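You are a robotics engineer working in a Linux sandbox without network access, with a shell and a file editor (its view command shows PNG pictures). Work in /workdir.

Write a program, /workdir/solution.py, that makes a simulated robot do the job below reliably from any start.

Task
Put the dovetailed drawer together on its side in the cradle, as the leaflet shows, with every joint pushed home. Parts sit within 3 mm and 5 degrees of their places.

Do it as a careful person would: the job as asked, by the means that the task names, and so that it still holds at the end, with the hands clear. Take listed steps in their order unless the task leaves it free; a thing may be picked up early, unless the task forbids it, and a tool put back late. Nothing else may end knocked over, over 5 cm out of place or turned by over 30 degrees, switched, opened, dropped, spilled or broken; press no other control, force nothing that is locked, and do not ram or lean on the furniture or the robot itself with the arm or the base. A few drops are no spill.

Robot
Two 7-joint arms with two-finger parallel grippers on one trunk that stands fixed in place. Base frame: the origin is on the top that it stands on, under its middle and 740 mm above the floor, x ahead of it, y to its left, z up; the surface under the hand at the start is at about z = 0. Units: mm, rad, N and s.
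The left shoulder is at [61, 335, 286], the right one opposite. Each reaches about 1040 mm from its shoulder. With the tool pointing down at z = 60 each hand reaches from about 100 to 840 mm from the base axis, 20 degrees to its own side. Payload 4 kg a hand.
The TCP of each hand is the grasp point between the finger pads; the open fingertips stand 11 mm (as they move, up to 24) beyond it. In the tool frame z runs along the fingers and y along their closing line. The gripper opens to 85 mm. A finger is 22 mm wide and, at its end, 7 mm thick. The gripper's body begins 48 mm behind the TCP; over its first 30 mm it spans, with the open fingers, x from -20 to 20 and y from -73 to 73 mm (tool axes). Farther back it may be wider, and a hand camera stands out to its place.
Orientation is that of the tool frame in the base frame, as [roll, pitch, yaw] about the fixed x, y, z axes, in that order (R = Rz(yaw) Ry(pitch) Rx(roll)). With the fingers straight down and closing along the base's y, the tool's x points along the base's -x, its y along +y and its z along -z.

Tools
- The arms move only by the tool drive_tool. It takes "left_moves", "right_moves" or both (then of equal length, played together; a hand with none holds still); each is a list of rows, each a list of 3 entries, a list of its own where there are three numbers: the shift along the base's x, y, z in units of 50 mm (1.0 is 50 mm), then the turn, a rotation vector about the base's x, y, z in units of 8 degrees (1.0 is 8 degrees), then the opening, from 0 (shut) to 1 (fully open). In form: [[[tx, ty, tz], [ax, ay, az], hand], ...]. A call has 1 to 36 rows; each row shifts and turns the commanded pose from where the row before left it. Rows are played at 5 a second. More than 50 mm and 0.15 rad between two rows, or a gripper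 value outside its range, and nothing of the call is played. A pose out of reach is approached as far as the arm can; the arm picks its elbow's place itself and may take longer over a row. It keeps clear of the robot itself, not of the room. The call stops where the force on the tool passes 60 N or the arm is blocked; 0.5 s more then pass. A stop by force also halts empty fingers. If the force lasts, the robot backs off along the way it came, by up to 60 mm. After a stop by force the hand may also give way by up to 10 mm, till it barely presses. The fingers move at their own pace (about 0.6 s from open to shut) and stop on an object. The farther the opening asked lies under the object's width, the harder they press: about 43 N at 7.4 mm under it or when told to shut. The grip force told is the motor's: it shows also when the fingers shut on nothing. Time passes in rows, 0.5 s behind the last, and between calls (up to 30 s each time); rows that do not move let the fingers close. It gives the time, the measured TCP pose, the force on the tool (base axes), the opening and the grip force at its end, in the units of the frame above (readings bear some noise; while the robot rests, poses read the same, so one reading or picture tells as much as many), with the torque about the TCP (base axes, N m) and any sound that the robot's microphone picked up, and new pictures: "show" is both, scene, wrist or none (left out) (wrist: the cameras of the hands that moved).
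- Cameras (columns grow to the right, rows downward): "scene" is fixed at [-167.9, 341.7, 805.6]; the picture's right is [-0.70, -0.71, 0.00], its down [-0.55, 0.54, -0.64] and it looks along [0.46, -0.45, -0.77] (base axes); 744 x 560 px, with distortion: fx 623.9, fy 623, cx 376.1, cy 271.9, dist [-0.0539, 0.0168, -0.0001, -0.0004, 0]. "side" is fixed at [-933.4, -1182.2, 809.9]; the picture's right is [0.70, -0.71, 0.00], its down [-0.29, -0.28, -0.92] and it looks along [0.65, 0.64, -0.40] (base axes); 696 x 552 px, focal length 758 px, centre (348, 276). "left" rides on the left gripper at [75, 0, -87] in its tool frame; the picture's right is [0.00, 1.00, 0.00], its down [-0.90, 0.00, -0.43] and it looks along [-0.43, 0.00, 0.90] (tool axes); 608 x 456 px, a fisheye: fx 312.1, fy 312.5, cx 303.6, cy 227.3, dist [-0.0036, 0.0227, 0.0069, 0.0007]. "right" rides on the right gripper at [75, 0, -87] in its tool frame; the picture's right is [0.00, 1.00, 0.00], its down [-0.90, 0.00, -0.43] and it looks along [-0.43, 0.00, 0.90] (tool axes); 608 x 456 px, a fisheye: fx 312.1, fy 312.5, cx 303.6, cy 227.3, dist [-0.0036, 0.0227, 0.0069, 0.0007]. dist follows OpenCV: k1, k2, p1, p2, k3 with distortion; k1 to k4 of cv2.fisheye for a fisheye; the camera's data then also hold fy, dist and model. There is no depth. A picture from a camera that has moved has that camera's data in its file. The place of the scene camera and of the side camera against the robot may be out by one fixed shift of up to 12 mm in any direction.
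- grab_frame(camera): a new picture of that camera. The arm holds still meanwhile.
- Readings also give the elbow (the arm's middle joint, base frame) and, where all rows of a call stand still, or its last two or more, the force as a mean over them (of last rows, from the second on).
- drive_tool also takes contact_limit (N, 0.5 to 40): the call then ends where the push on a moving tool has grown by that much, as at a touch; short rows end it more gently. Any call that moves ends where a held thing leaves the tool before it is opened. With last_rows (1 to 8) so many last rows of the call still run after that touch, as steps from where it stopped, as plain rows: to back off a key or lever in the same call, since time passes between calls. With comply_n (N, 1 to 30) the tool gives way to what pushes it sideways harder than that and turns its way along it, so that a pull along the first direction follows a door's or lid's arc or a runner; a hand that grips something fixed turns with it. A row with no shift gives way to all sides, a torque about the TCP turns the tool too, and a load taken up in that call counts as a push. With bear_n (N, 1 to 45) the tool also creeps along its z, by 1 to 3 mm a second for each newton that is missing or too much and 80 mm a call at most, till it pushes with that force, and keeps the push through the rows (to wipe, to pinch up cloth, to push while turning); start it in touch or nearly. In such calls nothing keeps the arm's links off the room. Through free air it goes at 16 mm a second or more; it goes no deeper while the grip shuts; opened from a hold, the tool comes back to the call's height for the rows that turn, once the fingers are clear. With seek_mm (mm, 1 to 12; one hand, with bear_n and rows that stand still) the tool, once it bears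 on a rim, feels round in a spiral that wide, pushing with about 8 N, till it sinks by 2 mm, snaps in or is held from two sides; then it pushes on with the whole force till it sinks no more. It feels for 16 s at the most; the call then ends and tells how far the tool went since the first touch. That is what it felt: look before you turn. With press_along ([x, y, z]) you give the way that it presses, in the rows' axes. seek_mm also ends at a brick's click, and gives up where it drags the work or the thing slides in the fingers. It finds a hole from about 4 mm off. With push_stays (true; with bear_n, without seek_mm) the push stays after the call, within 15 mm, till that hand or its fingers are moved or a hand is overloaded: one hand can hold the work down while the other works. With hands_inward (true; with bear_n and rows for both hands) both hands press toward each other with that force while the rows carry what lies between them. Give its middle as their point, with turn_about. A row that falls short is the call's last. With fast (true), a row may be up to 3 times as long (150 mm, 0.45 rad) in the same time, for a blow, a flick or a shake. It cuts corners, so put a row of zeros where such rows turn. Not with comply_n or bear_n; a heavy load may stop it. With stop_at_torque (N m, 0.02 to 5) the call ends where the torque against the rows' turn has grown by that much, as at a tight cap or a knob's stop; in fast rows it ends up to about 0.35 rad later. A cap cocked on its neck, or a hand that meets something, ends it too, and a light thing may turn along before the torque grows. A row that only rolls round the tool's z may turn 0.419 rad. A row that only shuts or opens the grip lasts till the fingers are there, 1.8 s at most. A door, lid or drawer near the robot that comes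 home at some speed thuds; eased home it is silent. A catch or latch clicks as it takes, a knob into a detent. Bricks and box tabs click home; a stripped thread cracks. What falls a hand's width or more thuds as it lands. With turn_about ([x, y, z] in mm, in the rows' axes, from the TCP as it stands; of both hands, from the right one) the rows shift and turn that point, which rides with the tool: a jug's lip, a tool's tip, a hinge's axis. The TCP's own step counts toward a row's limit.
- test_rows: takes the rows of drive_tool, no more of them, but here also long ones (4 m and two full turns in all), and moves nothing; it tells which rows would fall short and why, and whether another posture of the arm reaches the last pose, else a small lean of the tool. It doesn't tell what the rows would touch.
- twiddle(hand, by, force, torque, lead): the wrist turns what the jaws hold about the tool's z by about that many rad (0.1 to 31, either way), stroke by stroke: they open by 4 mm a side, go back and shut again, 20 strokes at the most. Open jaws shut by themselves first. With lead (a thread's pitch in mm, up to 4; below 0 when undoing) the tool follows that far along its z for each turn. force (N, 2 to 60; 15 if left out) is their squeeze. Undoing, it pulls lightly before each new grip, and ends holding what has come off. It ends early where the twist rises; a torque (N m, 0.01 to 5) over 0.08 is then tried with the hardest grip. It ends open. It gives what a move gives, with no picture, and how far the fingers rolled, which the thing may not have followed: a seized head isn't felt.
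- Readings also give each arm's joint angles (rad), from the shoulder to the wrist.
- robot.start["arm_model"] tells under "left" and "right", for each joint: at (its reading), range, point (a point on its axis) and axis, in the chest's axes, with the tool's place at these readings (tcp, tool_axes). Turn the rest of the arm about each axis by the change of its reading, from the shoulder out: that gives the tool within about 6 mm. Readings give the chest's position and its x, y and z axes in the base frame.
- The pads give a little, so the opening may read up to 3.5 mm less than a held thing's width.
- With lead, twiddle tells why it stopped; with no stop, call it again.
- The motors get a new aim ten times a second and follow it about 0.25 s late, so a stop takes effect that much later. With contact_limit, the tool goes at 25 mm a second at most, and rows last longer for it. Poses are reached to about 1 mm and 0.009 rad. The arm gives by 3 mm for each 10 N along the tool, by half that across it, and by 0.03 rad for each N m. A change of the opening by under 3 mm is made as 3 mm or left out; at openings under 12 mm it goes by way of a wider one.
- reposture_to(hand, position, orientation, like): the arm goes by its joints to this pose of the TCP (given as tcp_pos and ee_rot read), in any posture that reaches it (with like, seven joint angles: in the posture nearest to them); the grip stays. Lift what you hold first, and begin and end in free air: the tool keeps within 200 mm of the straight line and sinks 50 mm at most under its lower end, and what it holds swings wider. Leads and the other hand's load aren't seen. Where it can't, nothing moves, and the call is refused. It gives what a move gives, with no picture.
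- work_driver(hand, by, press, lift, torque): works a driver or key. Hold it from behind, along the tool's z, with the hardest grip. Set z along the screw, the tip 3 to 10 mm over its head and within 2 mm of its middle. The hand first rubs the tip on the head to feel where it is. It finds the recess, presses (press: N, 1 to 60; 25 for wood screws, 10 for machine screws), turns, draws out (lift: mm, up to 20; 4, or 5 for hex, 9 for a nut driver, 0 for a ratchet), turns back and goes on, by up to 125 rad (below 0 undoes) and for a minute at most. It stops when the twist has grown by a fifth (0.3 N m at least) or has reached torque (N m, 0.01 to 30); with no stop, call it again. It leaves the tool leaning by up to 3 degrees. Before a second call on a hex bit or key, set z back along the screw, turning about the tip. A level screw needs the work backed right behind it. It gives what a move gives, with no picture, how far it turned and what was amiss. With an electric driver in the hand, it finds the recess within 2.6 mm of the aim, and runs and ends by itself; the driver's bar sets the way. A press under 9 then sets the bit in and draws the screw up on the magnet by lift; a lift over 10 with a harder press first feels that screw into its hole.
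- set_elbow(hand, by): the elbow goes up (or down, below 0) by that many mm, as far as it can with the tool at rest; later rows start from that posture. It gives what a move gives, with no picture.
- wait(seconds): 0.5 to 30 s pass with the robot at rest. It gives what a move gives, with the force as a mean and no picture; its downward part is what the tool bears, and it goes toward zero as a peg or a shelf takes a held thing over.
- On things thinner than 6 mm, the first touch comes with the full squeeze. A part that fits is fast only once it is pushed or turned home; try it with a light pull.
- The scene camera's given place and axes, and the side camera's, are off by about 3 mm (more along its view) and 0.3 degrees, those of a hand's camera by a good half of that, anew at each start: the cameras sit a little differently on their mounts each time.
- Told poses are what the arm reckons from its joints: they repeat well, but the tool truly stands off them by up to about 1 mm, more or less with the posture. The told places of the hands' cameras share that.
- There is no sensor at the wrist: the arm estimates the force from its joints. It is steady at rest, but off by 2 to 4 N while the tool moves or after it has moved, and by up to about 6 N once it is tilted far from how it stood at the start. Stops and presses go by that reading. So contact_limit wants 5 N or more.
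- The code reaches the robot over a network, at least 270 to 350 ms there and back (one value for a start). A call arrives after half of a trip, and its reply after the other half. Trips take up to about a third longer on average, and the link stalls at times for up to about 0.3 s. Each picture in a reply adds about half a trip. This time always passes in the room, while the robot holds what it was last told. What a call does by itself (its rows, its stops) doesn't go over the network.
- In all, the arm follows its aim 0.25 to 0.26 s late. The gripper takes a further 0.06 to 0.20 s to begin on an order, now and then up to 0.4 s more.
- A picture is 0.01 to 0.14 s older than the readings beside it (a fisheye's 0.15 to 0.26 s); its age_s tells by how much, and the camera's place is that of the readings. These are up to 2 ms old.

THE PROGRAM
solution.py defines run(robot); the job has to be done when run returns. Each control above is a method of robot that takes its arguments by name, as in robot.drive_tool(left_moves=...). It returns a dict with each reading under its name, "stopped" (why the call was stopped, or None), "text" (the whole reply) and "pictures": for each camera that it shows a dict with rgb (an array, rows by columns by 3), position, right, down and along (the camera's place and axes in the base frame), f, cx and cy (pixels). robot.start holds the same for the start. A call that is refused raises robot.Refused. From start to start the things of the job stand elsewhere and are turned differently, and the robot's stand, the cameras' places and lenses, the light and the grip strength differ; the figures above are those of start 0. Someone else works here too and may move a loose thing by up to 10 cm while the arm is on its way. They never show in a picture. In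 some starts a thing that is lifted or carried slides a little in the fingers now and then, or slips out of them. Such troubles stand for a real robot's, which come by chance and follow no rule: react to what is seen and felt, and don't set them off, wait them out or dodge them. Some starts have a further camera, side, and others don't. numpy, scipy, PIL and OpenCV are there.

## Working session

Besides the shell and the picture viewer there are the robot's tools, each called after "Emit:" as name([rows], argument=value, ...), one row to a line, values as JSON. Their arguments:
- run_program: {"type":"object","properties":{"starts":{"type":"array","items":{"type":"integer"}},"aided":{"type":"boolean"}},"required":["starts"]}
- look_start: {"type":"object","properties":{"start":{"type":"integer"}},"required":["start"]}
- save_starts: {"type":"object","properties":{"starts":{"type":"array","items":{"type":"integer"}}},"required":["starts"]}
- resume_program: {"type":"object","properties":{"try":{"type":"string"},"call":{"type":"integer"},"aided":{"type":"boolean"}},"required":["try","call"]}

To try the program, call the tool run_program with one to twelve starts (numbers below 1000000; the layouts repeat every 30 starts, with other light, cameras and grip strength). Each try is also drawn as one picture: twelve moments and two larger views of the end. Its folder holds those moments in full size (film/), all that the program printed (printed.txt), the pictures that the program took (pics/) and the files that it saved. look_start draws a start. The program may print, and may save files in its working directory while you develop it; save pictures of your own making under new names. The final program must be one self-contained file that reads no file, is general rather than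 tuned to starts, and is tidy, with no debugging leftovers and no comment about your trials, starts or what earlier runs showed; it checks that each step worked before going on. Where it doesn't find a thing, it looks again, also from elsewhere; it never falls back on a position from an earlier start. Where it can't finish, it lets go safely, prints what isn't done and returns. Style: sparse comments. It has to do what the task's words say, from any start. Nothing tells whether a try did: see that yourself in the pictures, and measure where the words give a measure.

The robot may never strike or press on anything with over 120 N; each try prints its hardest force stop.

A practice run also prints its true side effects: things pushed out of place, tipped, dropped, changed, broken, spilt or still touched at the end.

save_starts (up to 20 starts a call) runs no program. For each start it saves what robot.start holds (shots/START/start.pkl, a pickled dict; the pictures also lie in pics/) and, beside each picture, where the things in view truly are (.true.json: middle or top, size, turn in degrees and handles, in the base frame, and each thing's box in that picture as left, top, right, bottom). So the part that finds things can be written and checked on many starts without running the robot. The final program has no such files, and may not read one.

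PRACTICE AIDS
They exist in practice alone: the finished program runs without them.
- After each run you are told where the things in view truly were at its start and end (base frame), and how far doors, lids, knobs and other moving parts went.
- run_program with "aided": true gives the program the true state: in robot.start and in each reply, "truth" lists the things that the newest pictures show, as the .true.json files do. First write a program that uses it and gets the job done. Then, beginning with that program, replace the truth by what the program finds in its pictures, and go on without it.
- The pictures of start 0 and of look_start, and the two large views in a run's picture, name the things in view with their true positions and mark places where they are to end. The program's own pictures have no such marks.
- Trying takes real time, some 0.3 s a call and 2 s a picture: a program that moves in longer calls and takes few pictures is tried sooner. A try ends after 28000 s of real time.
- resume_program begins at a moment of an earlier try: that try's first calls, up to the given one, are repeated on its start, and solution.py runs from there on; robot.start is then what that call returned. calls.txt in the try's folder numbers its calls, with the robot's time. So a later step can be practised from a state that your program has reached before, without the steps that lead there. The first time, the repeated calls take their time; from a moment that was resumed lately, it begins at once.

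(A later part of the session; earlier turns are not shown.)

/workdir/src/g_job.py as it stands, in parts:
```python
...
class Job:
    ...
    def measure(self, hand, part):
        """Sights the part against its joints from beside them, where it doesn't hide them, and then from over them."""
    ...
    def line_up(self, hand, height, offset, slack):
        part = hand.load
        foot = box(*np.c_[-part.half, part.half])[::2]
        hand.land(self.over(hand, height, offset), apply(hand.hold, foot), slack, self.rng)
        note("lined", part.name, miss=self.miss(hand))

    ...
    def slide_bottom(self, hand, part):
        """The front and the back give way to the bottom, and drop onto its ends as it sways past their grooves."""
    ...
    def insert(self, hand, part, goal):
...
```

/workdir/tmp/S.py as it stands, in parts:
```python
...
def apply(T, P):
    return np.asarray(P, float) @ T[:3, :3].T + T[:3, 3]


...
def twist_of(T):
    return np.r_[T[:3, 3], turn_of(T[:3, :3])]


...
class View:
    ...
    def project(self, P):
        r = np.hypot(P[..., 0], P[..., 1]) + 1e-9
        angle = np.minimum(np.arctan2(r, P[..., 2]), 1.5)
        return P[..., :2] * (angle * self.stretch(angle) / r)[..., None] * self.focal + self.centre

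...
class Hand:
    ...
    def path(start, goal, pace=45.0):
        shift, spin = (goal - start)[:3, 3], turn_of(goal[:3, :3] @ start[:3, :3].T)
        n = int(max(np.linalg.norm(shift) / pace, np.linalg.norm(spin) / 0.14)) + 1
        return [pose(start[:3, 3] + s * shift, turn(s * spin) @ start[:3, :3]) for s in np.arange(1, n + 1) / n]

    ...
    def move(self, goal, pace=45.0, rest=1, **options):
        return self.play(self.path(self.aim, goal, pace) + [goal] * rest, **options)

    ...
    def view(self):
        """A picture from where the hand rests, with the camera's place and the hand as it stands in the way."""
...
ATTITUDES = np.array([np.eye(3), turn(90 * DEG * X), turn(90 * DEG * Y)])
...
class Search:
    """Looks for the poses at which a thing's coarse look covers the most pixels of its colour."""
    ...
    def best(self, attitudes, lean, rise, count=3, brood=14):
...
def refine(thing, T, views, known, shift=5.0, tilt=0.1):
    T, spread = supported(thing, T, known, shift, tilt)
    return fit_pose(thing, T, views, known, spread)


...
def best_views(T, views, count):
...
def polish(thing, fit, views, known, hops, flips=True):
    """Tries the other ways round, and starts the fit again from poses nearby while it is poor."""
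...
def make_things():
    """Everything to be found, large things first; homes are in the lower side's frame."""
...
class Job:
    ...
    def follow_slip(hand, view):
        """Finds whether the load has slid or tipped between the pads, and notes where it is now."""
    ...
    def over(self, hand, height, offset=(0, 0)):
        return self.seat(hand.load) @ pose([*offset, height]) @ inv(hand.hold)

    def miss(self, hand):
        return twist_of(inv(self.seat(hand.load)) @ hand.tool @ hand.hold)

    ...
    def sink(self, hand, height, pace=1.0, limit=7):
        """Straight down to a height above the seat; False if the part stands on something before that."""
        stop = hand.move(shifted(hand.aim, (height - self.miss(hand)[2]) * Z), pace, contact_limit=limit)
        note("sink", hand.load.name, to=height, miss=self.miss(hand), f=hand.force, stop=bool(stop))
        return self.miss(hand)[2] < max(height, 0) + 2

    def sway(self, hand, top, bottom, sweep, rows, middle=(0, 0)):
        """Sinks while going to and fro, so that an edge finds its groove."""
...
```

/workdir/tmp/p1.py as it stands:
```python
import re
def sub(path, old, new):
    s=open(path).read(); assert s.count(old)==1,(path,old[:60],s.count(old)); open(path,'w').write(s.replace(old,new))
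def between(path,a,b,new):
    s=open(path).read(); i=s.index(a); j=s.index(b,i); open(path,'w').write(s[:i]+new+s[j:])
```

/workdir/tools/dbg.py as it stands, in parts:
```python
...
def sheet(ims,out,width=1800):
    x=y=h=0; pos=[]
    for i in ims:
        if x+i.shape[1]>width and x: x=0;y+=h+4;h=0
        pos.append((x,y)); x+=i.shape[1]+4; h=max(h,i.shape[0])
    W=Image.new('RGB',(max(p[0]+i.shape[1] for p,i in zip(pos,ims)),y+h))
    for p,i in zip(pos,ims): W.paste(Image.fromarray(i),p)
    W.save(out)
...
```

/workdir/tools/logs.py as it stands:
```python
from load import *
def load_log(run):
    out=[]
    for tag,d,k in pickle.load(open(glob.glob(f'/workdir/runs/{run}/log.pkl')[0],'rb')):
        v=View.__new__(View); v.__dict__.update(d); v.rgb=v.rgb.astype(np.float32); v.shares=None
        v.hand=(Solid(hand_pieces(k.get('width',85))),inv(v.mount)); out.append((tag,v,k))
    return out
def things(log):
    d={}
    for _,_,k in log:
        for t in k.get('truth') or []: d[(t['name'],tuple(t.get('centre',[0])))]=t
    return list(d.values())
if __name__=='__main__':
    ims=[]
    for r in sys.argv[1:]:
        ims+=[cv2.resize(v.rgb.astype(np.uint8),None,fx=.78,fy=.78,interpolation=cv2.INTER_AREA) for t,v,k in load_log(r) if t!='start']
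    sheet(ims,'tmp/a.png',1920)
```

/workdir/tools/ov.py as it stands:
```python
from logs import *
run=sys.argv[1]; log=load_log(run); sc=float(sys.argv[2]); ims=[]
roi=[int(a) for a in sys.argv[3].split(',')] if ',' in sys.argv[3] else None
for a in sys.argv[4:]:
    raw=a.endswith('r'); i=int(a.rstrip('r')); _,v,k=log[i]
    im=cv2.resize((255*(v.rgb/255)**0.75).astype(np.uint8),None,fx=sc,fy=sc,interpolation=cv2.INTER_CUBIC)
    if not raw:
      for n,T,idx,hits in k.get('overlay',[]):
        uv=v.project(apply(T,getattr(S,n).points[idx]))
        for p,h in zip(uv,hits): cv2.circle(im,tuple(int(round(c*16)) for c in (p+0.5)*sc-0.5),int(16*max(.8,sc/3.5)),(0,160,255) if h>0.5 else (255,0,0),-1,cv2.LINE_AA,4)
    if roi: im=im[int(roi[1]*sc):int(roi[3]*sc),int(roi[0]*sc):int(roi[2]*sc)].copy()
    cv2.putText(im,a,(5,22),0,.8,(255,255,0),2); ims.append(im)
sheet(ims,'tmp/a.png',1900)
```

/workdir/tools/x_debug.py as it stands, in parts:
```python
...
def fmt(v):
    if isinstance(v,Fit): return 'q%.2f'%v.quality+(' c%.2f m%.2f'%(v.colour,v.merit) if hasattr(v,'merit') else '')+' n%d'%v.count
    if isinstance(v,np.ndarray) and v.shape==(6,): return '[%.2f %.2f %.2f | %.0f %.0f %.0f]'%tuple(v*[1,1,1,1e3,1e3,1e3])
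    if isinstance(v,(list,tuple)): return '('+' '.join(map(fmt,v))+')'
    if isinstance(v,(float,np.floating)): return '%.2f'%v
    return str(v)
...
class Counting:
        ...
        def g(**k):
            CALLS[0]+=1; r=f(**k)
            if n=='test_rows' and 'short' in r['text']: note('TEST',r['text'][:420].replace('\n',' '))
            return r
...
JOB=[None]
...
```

View /workdir/tmp/a.png

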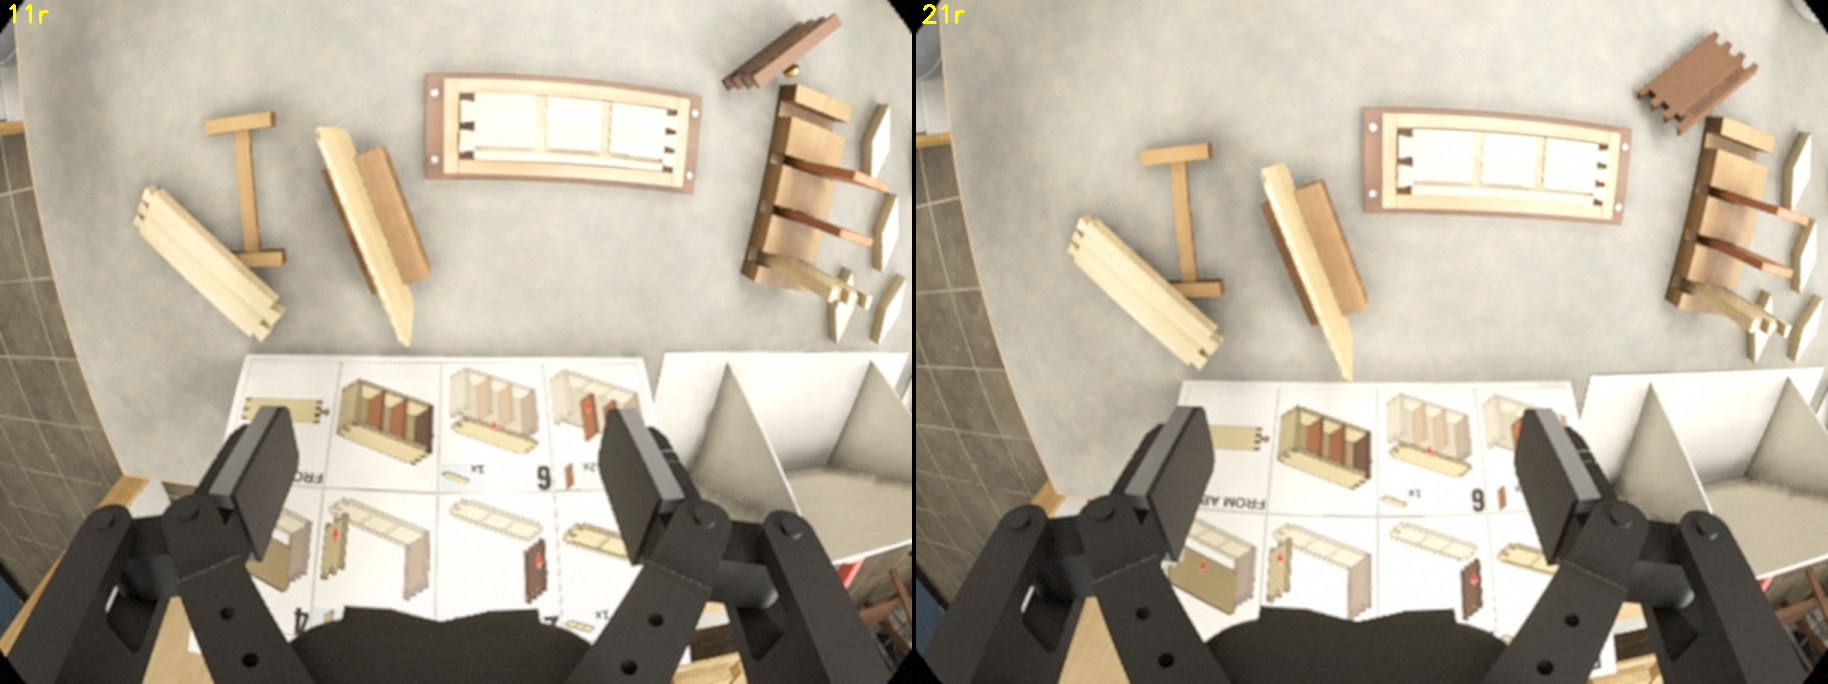

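```bash
cd /workdir; export OMP_NUM_THREADS=1 OPENBLAS_NUM_THREADS=1; echo $PYTHONPATH; cat tools/load.py; python tools/ov.py 027_start121 1.5 x 59 60
```

```text
import sys,pickle,time,glob,json; sys.path[:0]=['/workdir/tools','/workdir/tmp']
open('/workdir/tmp/S.py','w').write(''.join(open(f).read() for f in sorted(glob.glob('/workdir/src/*.py'))))
import S; from S import *; from dbg import *
np.set_printoptions(precision=2,suppress=True,linewidth=200)
S.note=lambda *a,**k:None
```

View /workdir/tmp/a.png

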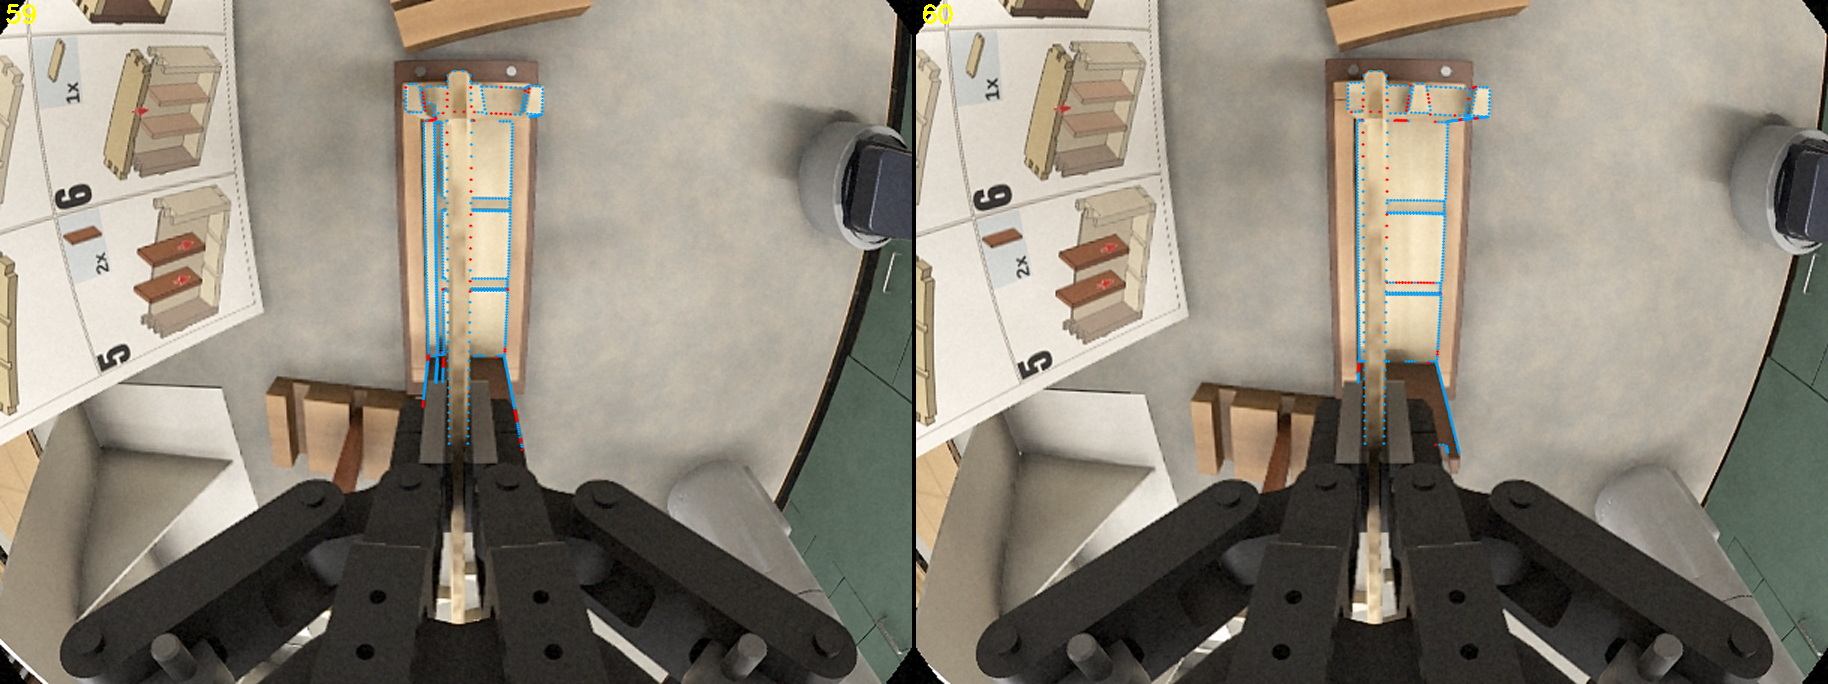

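```bash
cd /workdir; export OMP_NUM_THREADS=1 OPENBLAS_NUM_THREADS=1; cat > tools/e5.py <<'EOF'

def tr(hand,tag):
    v=hand.view(); T=hand.robot.grab_frame(camera='scene').get('truth') or []
    T={t['name']:t for t in (hand.reply.get('truth') or [])+T}
    print(tag,'miss',fmt(JOB[0].miss(hand)),hand.force,' '.join('%s%s t%.1f'%(n[-6:],[round(c,1) for c in T[n]['centre']],T[n]['tilt']) for n in ('lower drawer side','drawer front','drawer back','drawer bottom') if n in T))
def experiment(job,hand):
    tr(hand,'start')
    for h in (60,):
        job.sink(hand,h,2); tr(hand,h)
    job.sway(hand,60,55,(1.3,0),30,(-0.4,0)); tr(hand,'sway')
    job.sway(hand,55,50,(2.3,0),30,(-0.4,0)); tr(hand,'sway')
EOF
python tools/resume.py 027_start121 60 tools/e5.py; sed -n 163,170p runs/027_start121/calls.txt | cut -c1-200
```

```text
call 164 left bottom
163 545.8 s drive_tool
164 547.5 s drive_tool
165 549.9 s drive_tool
166 555.0 s drive_tool
167 563.0 s drive_tool
168 567.9 s drive_tool
169 570.2 s drive_tool
170 572.4 s drive_tool
```

Emit:
resume_program(try="027_start121", call=166, aided=true)

```text
start 121: the program ran to its end; ended at 577 s after 11 calls; force stops 0; side effects: dovetail bottom is still touched; picture: runs/029_start121/film.png
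truly, at the start (base frame, mm): drawer front middle [184.0, 120.0, 60.0], turned -105.0 degrees; drawer back middle [458.0, 223.0, 68.0], turned -7.0 degrees; drawer bottom middle [307.0, -101.0, 60.0], turned 15.0 degrees; divider middle [359.0, 234.0, 60.0], turned -7.0 degrees; divider middle [409.0, 228.0, 60.0], turned -7.0 degrees; upper drawer side middle [218.0, -283.0, 15.0], turned -113.0 degrees; carton leaflet middle [631.0, 405.0, 133.0], turned 90.0 degrees; slim diamond middle [470.0, 425.0, 10.0], turned -83.0 degrees; slim diamond middle [470.0, 520.0, 10.0], turned -99.0 degrees; slim diamond middle [375.0, 472.0, 10.0], turned -86.0 degrees; drawer leaflet middle [577.0, -86.0, 133.0], turned -89.0 degrees; slotted block middle [384.0, 231.0, 15.0], turned -7.0 degrees; panel block middle [308.0, -103.0, 15.0], turned -75.0 degrees; slim diamond middle [280.0, 425.0, 10.0], turned -96.0 degrees; lower drawer side middle [320.0, 70.0, 15.0], turned -90.0 degrees; slim diamond middle [280.0, 520.0, 10.0], turned -82.0 degrees
truly, at the end (base frame, mm): drawer front middle [320.0, 169.0, 69.0], turned -90.0 degrees; drawer back middle [319.0, -30.0, 69.0], turned -90.0 degrees; drawer bottom middle [337.0, 61.0, 119.0], turned 90.0 degrees; divider middle [359.0, 234.0, 60.0], turned -7.0 degrees; divider middle [409.0, 228.0, 60.0], turned -7.0 degrees; upper drawer side middle [218.0, -283.0, 15.0], turned -113.0 degrees; lower drawer side middle [319.0, 70.0, 15.0], turned -90.0 degrees; slotted block middle [384.0, 231.0, 15.0], turned -7.0 degrees; panel block middle [307.0, -102.0, 15.0], turned -75.0 degrees; drawer leaflet middle [577.0, -86.0, 133.0], turned -89.0 degrees; board rest middle [290.0, -229.0, 7.0], turned -116.0 degrees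; slim diamond middle [280.0, 425.0, 10.0], turned -96.0 degrees; slim diamond middle [470.0, 425.0, 10.0], turned -83.0 degrees; slim diamond middle [375.0, 472.0, 10.0], turned -86.0 degrees
start miss [0.46 -0.61 78.04 | -12 -2 -2] [ 0.1 -0.5  3.3] r side[319.0, 70.0, 15.0] t0.0  front[320.0, 169.0, 69.0] t0.0 r back[320.0, -25.0, 69.0] t6.0 bottom[339.0, 66.0, 145.0] t9.0
60 miss [0.37 -0.82 59.74 | -10 1 -4] [-0.4  0.7  3.1] r side[319.0, 70.0, 15.0] t0.0  front[320.0, 169.0, 69.0] t0.0 r back[319.0, -28.0, 69.0] t9.0 bottom[338.0, 62.0, 129.0] t19.0
sway miss [0.06 0.69 54.15 | 2 -2 -2] [-1.4  0.4  1.5] r side[319.0, 70.0, 15.0] t0.0  front[320.0, 169.0, 69.0] t0.0 r back[319.0, -29.0, 69.0] t10.0 bottom[338.0, 62.0, 124.0] t21.0
sway miss [-1.05 0.54 48.65 | 1 -4 -1] [-0.5 -0.9  2.5] r side[319.0, 70.0, 15.0] t0.0  front[320.0, 169.0, 69.0] t0.0 r back[319.0, -30.0, 69.0] t11.0 bottom[337.0, 61.0, 119.0] t23.0
fitted [1, 1, 0, 0, 0, 0] calls 11 views 4
```

```bash
cd /workdir; export OMP_NUM_THREADS=1 OPENBLAS_NUM_THREADS=1; cat > tools/e5.py <<'EOF'

def tr(hand,tag):
    v=hand.view(); T=hand.robot.grab_frame(camera='scene').get('truth') or []
    T={t['name']:t for t in (hand.reply.get('truth') or [])+T}
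    print(tag,'miss',fmt(JOB[0].miss(hand)),hand.force,hand.reply['left_wrist_torque'],' '.join('%s%s t%d'%(n[-4:],[int(c) for c in T[n]['centre']],T[n]['tilt']) for n in ('drawer front','drawer back','drawer bottom') if n in T))
def experiment(job,hand):
    tr(hand,'start')
    for mid in (-0.4,0.6,-1.2):
        job.sway(hand,115,100,(1.3,0),30,(mid,0)); tr(hand,'sway')
        job.sway(hand,100,80,(1.3,0),30,(mid,0)); tr(hand,'sway')
        job.sway(hand,80,60,(1.3,0),30,(mid,0)); tr(hand,'sway')
        hand.move(job.over(hand,118),pace=3); tr(hand,'up')
EOF
python tools/resume.py 027_start121 60 tools/e5.py
```

```text
call 164 left bottom
```

Emit:
resume_program(try="027_start121", call=165, aided=true)

```text
start 121: the program ran to its end; ended at 645 s after 38 calls; force stops 0; side effects: dovetail bottom is still touched; picture: runs/030_start121/film.png
truly, at the start (base frame, mm): drawer front middle [184.0, 120.0, 60.0], turned -105.0 degrees; drawer back middle [458.0, 223.0, 68.0], turned -7.0 degrees; drawer bottom middle [307.0, -101.0, 60.0], turned 15.0 degrees; divider middle [359.0, 234.0, 60.0], turned -7.0 degrees; divider middle [409.0, 228.0, 60.0], turned -7.0 degrees; upper drawer side middle [218.0, -283.0, 15.0], turned -113.0 degrees; carton leaflet middle [631.0, 405.0, 133.0], turned 90.0 degrees; slim diamond middle [470.0, 425.0, 10.0], turned -83.0 degrees; slim diamond middle [470.0, 520.0, 10.0], turned -99.0 degrees; slim diamond middle [375.0, 472.0, 10.0], turned -86.0 degrees; drawer leaflet middle [577.0, -86.0, 133.0], turned -89.0 degrees; slotted block middle [384.0, 231.0, 15.0], turned -7.0 degrees; panel block middle [308.0, -103.0, 15.0], turned -75.0 degrees; slim diamond middle [280.0, 425.0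, 10.0], turned -96.0 degrees; lower drawer side middle [320.0, 70.0, 15.0], turned -90.0 degrees; slim diamond middle [280.0, 520.0, 10.0], turned -82.0 degrees
truly, at the end (base frame, mm): drawer front middle [320.0, 169.0, 69.0], turned -90.0 degrees; drawer back middle [319.0, -20.0, 69.0], turned -90.0 degrees; drawer bottom middle [339.0, 69.0, 185.0], turned 90.0 degrees; divider middle [359.0, 234.0, 60.0], turned -7.0 degrees; divider middle [409.0, 228.0, 60.0], turned -7.0 degrees; upper drawer side middle [218.0, -283.0, 15.0], turned -113.0 degrees; lower drawer side middle [319.0, 70.0, 15.0], turned -90.0 degrees; slotted block middle [384.0, 231.0, 15.0], turned -7.0 degrees; panel block middle [307.0, -102.0, 15.0], turned -75.0 degrees; drawer leaflet middle [577.0, -86.0, 133.0], turned -89.0 degrees; board rest middle [290.0, -229.0, 7.0], turned -116.0 degrees; slim diamond middle [280.0, 425.0, 10.0], turned -96.0 degrees; slim diamond middle [470.0, 425.0, 10.0], turned -83.0 degrees
start miss [-0.19 0.56 115.94 | -1 -0 -2] [-0.1 -0.5  1.3] [-0.1, -0.07, -0.01] ront[320, 169, 69] t0 back[319, -19, 69] t0 ttom[338, 70, 182] t0
sway miss [0.07 -0.74 100.94 | -1 1 -4] [ 1.5  0.5 -0.3] [-0.14, 0.08, 0.03] ront[320, 169, 69] t0 back[319, -19, 69] t0 ttom[339, 70, 167] t0
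sway miss [-0.43 -0.64 80.44 | -1 1 -2] [ 0.2  0.8 -0.6] [-0.09, 0.14, 0.07] ront[320, 169, 69] t0 back[319, -23, 69] t4 ttom[338, 68, 147] t3
sway miss [-0.13 -0.24 60.34 | -1 1 -2] [ 0.9 -0.5  0.6] [0.22, 0.06, -0.03] ront[320, 169, 69] t0 back[319, -22, 69] t3 ttom[338, 68, 127] t3
up miss [0.07 -0.34 118.44 | -1 1 -2] [ 0.5  0.1 -0.3] [0.0, 0.0, -0.19] ront[320, 169, 69] t0 back[319, -20, 69] t0 ttom[339, 68, 185] t3
sway miss [1.27 -0.53 100.64 | -1 1 -2] [ 0.  -0.7  0.2] [0.26, 0.04, 0.11] ront[320, 169, 69] t0 back[319, -22, 69] t3 ttom[340, 68, 167] t3
sway miss [0.37 -0.34 80.04 | -1 1 -3] [-1.1 -0.3 -0.5] [-0.04, -0.17, 0.03] ront[320, 169, 69] t0 back[319, -23, 69] t4 ttom[339, 68, 147] t3
sway miss [0.77 -0.74 60.54 | -1 1 -3] [ 0.2 -0.4 -0.5] [0.22, -0.11, 0.11] ront[320, 169, 69] t0 back[319, -23, 69] t3 ttom[339, 68, 127] t3
up miss [0.17 -0.24 118.34 | -1 1 -2] [-0.5 -1.5 -0.4] [0.3, -0.27, -0.01] ront[320, 169, 69] t0 back[319, -20, 69] t0 ttom[339, 68, 185] t3
sway miss [-1.43 -0.64 100.44 | -1 1 -2] [-0.3  0.3  0. ] [-0.1, -0.07, 0.03] ront[320, 169, 69] t0 back[319, -20, 69] t0 ttom[337, 68, 167] t3
sway miss [-1.13 -0.44 80.74 | -1 1 -2] [ 1.2 -1.2  0.1] [0.08, 0.12, 0.05] ront[320, 169, 69] t0 back[319, -23, 69] t3 ttom[337, 68, 147] t3
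sway miss [-0.73 -0.44 60.34 | -1 1 -2] [ 1.8 -1.5  0.3] [0.08, 0.28, 0.09] ront[320, 169, 69] t0 back[319, -22, 69] t3 ttom[338, 68, 127] t3
up miss [0.37 -0.14 118.14 | -1 1 -2] [-0.7 -0.7 -0.4] [0.03, -0.21, -0.07] ront[320, 169, 69] t0 back[319, -20, 69] t0 ttom[339, 68, 185] t3
fitted [1, 1, 0, 0, 0, 0] calls 38 views 13
```

```bash
cd /workdir; export OMP_NUM_THREADS=1 OPENBLAS_NUM_THREADS=1; grep -E " back" runs/027_start121/notes.txt | grep -E "plan|review|FORC|accept|SETB" | cut -c1-200 | head -40; grep -E "review" runs/027_start121/notes.txt | cut -c1-30
```

```text
#19 v9 accept back ok=True fit=q0.81 c0.90 m0.81 n1446 pose=[458.15 223.56 67.55 | 1 0 1456]
#52 v22 accept back ok=True fit=q0.81 c0.90 m0.81 n1105 pose=[458.07 223.03 67.36 | 1 4 1452]
#86 v33 plan back hand=left span=12.00 direct=True start=[458.26 223.11 116.99 | 1 4 1452] end=[320.24 -18.69 118.77 | 3 -1 0]
#88 v34 accept back ok=True fit=q0.85 c0.96 m0.85 n241 pose=[458.66 224.31 67.31 | 0 0 1452]
#89 v35 accept back ok=True fit=q0.85 c0.95 m0.85 n475 pose=[458.61 224.30 67.49 | 2 -1 1454]
#94 v35 FORCED back f=0.49
#96 v35 SETBACK the back slipped out of the fingers 
#121 v46 accept back ok=True fit=q0.80 c0.86 m0.80 n1617 pose=[458.97 223.81 67.41 | 2 -0 1457]
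#124 v48 plan back hand=left span=12.00 direct=True start=[459.02 223.74 117.04 | 2 -0 1457] end=[320.24 -18.69 118.77 | 3 -1 0]
#126 v49 accept back ok=True fit=q0.87 c0.94 m0.87 n240 pose=[458.50 224.29 67.46 | 2 0 1455]
#127 v50 accept back ok=True fit=q0.87 c0.93 m0.87 n473 pose=[458.48 224.27 67.70 | 3 -0 1455]
#149 v55 review back fit=q0.89 c0.97 m0.87 n808 off=[-0.28 -0.12 -1.19 | -0 -2 -7] ok=True leans=False
#227 v77 review back fit=q0.25 c0.37 m0.00 n656 off=[0.06 -0.87 -1.21 | -190 -0 3] ok=False leans=True
#227 v77 plan back hand=right span=12.00 direct=False start=[319.87 -0.55 117.46 | -187 -261 34] end=[190.00 8.00 110.01 | 69 -256 521]
#228 v78 accept back ok=False fit=q0.47 c0.41 m0.28 n373 pose=[322.12 -18.54 67.02 | 10 -390 -3112]
#228 v78 SETBACK the back isn't where it was seen 
#249 v89 accept back ok=True fit=q0.66 c0.98 m0.66 n1815 pose=[177.36 -104.73 8.52 | 1393 -875 -877]
#352 v109 plan back hand=left span=56.00 direct=False start=[136.39 -124.31 22.48 | 179 -775 420] end=[204.15 56.00 104.70 | 0 785 -0]
#380 v109 SETBACK the back is out of reach 
#403 v120 accept back ok=True fit=q0.76 c0.99 m0.76 n1397 pose=[177.02 -105.30 8.09 | 1384 -879 -871]
#424 v131 accept back ok=True fit=q0.54 c0.98 m0.54 n1844 pose=[177.04 -105.49 8.02 | 1383 -877 -874]
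#445 v142 accept back ok=True fit=q0.57 c0.99 m0.57 n1706 pose=[176.93 -105.72 7.12 | 1370 -884 -863]
#467 v153 accept back ok=True fit=q0.59 c0.99 m0.59 n1739 pose=[177.25 -105.77 8.32 | 1389 -874 -878]
#489 v164 accept back ok=True fit=q0.57 c0.99 m0.57 n1892 pose=[177.00 -105.71 8.30 | 1393 -875 -878]
#86 v33 review front fit=q0.77
#124 v48 review front fit=q0.7
#149 v55 review front fit=q0.7
#149 v55 review back fit=q0.89
#227 v77 review front fit=q0.2
#227 v77 review back fit=q0.25
#352 v109 review front fit=q0.
```

```bash
cd /workdir; export OMP_NUM_THREADS=1 OPENBLAS_NUM_THREADS=1; python - <<'EOF'
import sys; sys.path[:0]=['tools']
from logs import *
log=load_log('027_start121'); ims=[]
def crop(i,P,r,sc):
    v=log[i][1]; u=v.project(apply(v.from_base,P)); x,y=u.astype(int)
    im=v.rgb[max(0,y-r):y+r,max(0,x-r):x+r]
    im=cv2.resize(np.clip((im-60)*1.3,0,255).astype(np.uint8),None,fx=sc,fy=sc,interpolation=cv2.INTER_CUBIC); cv2.putText(im,str(i),(5,22),0,.8,(255,0,0),2); return im
for i in (54,55): ims.append(crop(i,(320,-19,80),62,5))
ims.append(crop(58,(320,-19,100),62,5))
sheet(ims,'tmp/a.png',1900)
EOF
```

```text
(no output)
```

View /workdir/tmp/a.png

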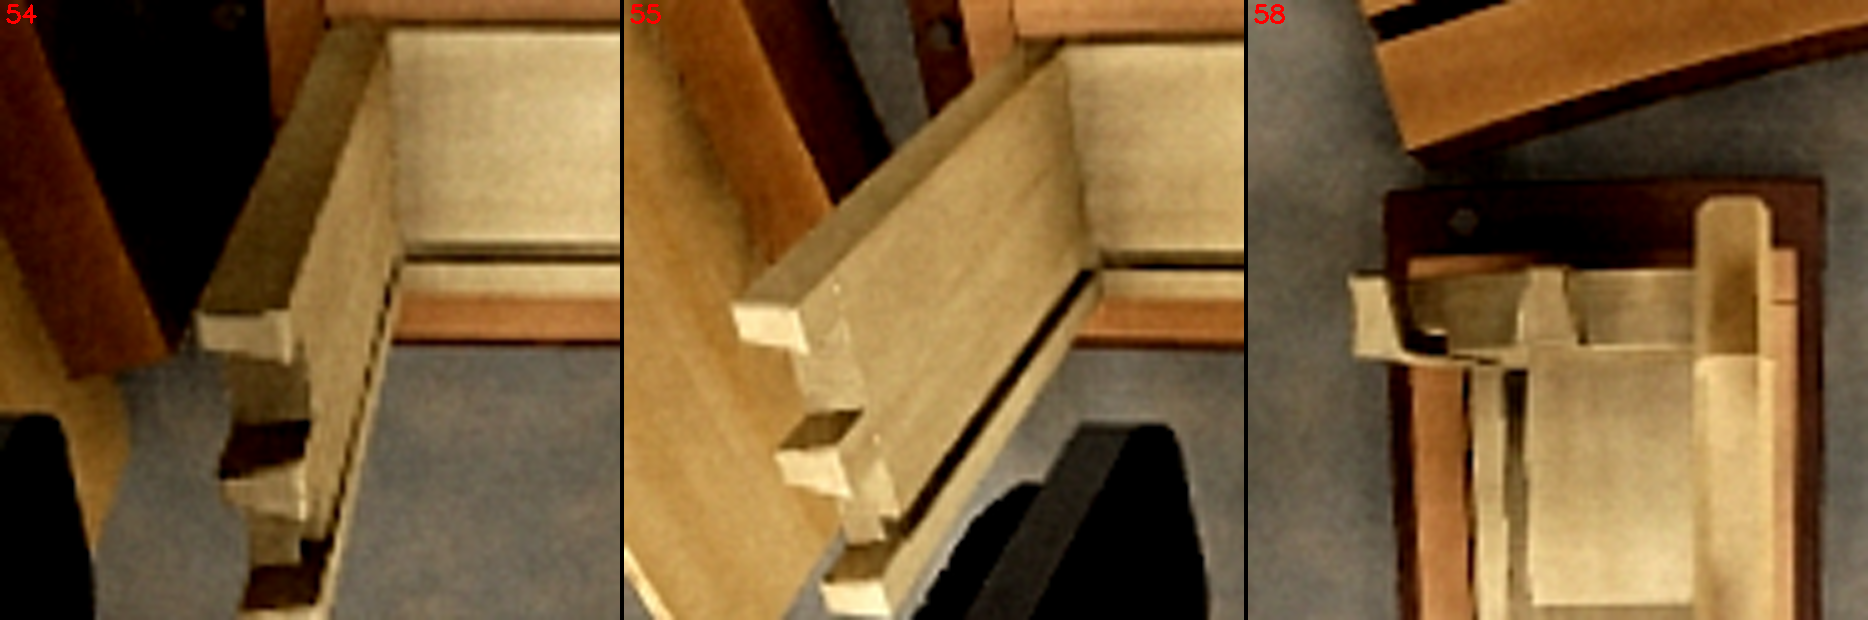

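```bash
cd /workdir; export OMP_NUM_THREADS=1 OPENBLAS_NUM_THREADS=1; cat > tools/t24.py <<'EOF'
from logs import *
S.note=lambda tag,name,**k: print(' firm q%.2f'%k['firm'].quality,k['x'],'best q%.2f'%k['best'].quality,k['bx'],k['moved'])
class H: pass
for run in ('029_start121','030_start121'):
  for i,(t,v,k) in enumerate(load_log(run)[:6]):
    h=H(); h.tool,h.mount,h.hold,h.gripped,h.load=v.tool,v.mount,k['hold'],k['hold'],make_things()['bottom']
    print(run,i,end=''); Job.follow_slip(h,v)
EOF
python tools/t24.py; python tools/ov.py 030_start121 1.04 x 1r 2r 3r
```

```text
029_start121 0 firm q0.57 [-0.49 -0.22  1.2 ] best q0.57 [-0.49 -0.22  1.2 ] False
029_start121 1 firm q0.46 [-0.06 -0.1  -0.19] best q0.46 [-0.06 -0.1  -0.19] False
029_start121 2 firm q0.39 [-0.24  0.76  0.87] best q0.39 [-0.24  0.76  0.87] False
029_start121 3 firm q0.38 [ 0.13  0.77 -0.42] best q0.38 [ 0.13  0.77 -0.42] False
030_start121 0 firm q0.70 [ 0.52  0.09 -1.42] best q0.70 [ 0.52  0.09 -1.42] False
030_start121 1 firm q0.71 [ 0.68  0.11 -1.96] best q0.71 [ 0.68  0.11 -1.96] False
030_start121 2 firm q0.57 [ 0.15  0.01 -0.13] best q0.57 [ 0.15  0.01 -0.13] False
030_start121 3 firm q0.61 [0.03 0.18 0.31] best q0.61 [0.03 0.18 0.31] False
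030_start121 4 firm q0.63 [ 0.07 -0.4   0.03] best q0.63 [ 0.07 -0.4   0.03] False
030_start121 5 firm q0.56 [0.09 0.56 0.07] best q0.56 [0.09 0.56 0.07] False
```

View /workdir/tmp/a.png

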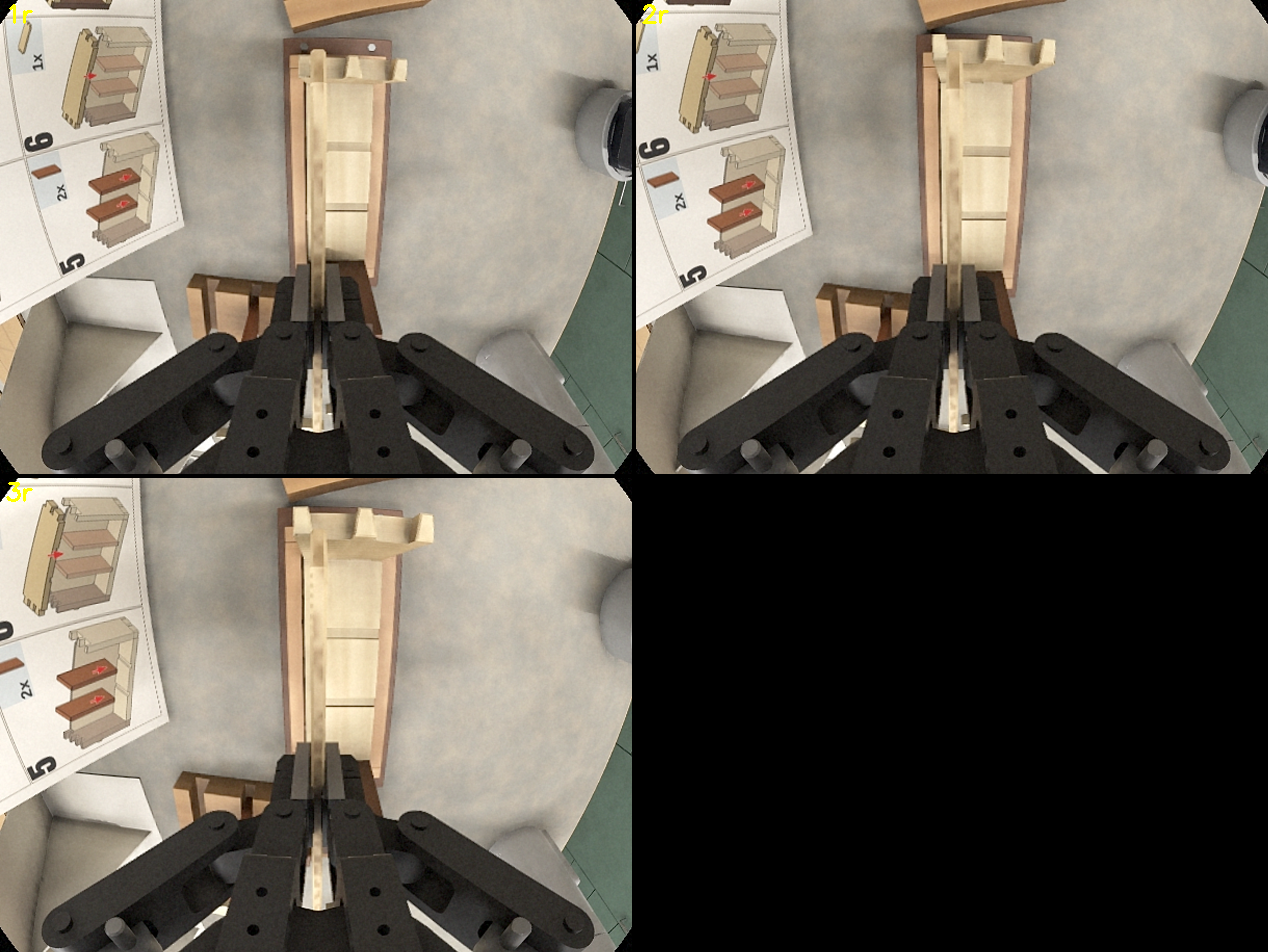

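```bash
cd /workdir; export OMP_NUM_THREADS=1 OPENBLAS_NUM_THREADS=1; cat > tmp/p3.py <<'EOF'
import sys; sys.path.insert(0,'/workdir/tmp')
from p1 import *
between('src/g_job.py','    def slide_bottom','        # a slide doesn','''    def slide_bottom(self, hand, part):
        """The bottom sways as it sinks, or its corners would stick on the front and the back and miss their grooves."""
        self.measure(hand, part)
        self.line_up(hand, part.entry + 4, (0, 0), (0.35, 0.5))
        if all(self.sway(hand, top, bottom, (1.3, 0), 69, (-0.4, 0)) for top, bottom in ((116, 102), (102, 88), (88, 38))):
            self.sink(hand, 8, 2)
''')
EOF
python tmp/p3.py; cat > tools/t25.py <<'EOF'
from logs import *
run=sys.argv[1]; log=load_log(run); views=[v for t,v,k in log[2:10]]
th=make_things(); c=th['cradle']
print([ (t['name'],t['centre']) for t in things(log[:10]) if 'lower' in t['name']])
search=Search(c,views,[])
for r in range(3):
    t0=time.time()
    for T in search.best(ATTITUDES[:1],0,0):
        f=refine(c,T,best_views(T,views,4),[]); g=polish(c,f,best_views(f.pose,views,4),[],8)
        print(r,twist_of(T).round(2),'m%.2f'%f.merit,'->',twist_of(g.pose).round(2),'q%.2f c%.2f m%.2f'%(g.quality,g.colour,g.merit),'%.1f'%(time.time()-t0))
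EOF
python tools/t25.py 027_start133; python tools/ov.py 027_start133 1.04 x 2r 3r 6r 7r 8r 9r
```

```text
[('lower drawer side', [320.0, -80.0, 15.0])]
0 [315.5  119.49  14.     0.     0.    -1.15] m0.22 -> [312.54 120.01   9.45   0.     0.     2.  ] q0.25 c0.87 m0.25 4.6
0 [ 316.79 -157.06   14.      0.      0.      3.09] m0.38 -> [ 319.77 -143.47   16.91    0.      0.      0.  ] q0.48 c0.71 m0.48 7.7
0 [ 308.5  -184.14   14.      0.      0.     -0.13] m0.18 -> [ 319.72 -185.99   15.71    0.01   -0.      0.  ] q0.34 c0.72 m0.34 10.8
1 [313.7  120.83  14.     0.     0.    -1.14] m0.23 -> [312.4  119.86  10.66   0.     0.    -1.14] q0.23 c0.87 m0.23 4.5
1 [ 308.26 -184.     14.      0.      0.      3.02] m0.19 -> [ 319.73 -185.93   15.78    0.01    0.      0.  ] q0.34 c0.72 m0.34 7.7
1 [ 291.36 -214.25   14.      0.      0.      2.24] m0.16 -> [ 293.76 -230.94   10.09   -0.      0.      2.12] q0.17 c0.67 m0.17 10.9
2 [315.97 117.78  14.     0.     0.     1.98] m0.24 -> [312.57 120.     9.3    0.    -0.     2.  ] q0.25 c0.87 m0.25 4.7
2 [ 314.06 -184.3    14.      0.      0.      3.08] m0.30 -> [ 319.7  -176.99   16.27    0.01    0.     -0.  ] q0.37 c0.72 m0.37 7.9
2 [ 318.95 -161.09   14.     -0.     -0.     -3.14] m0.35 -> [ 319.75 -145.12   16.44    0.01    0.      0.  ] q0.47 c0.71 m0.47 11.2
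```

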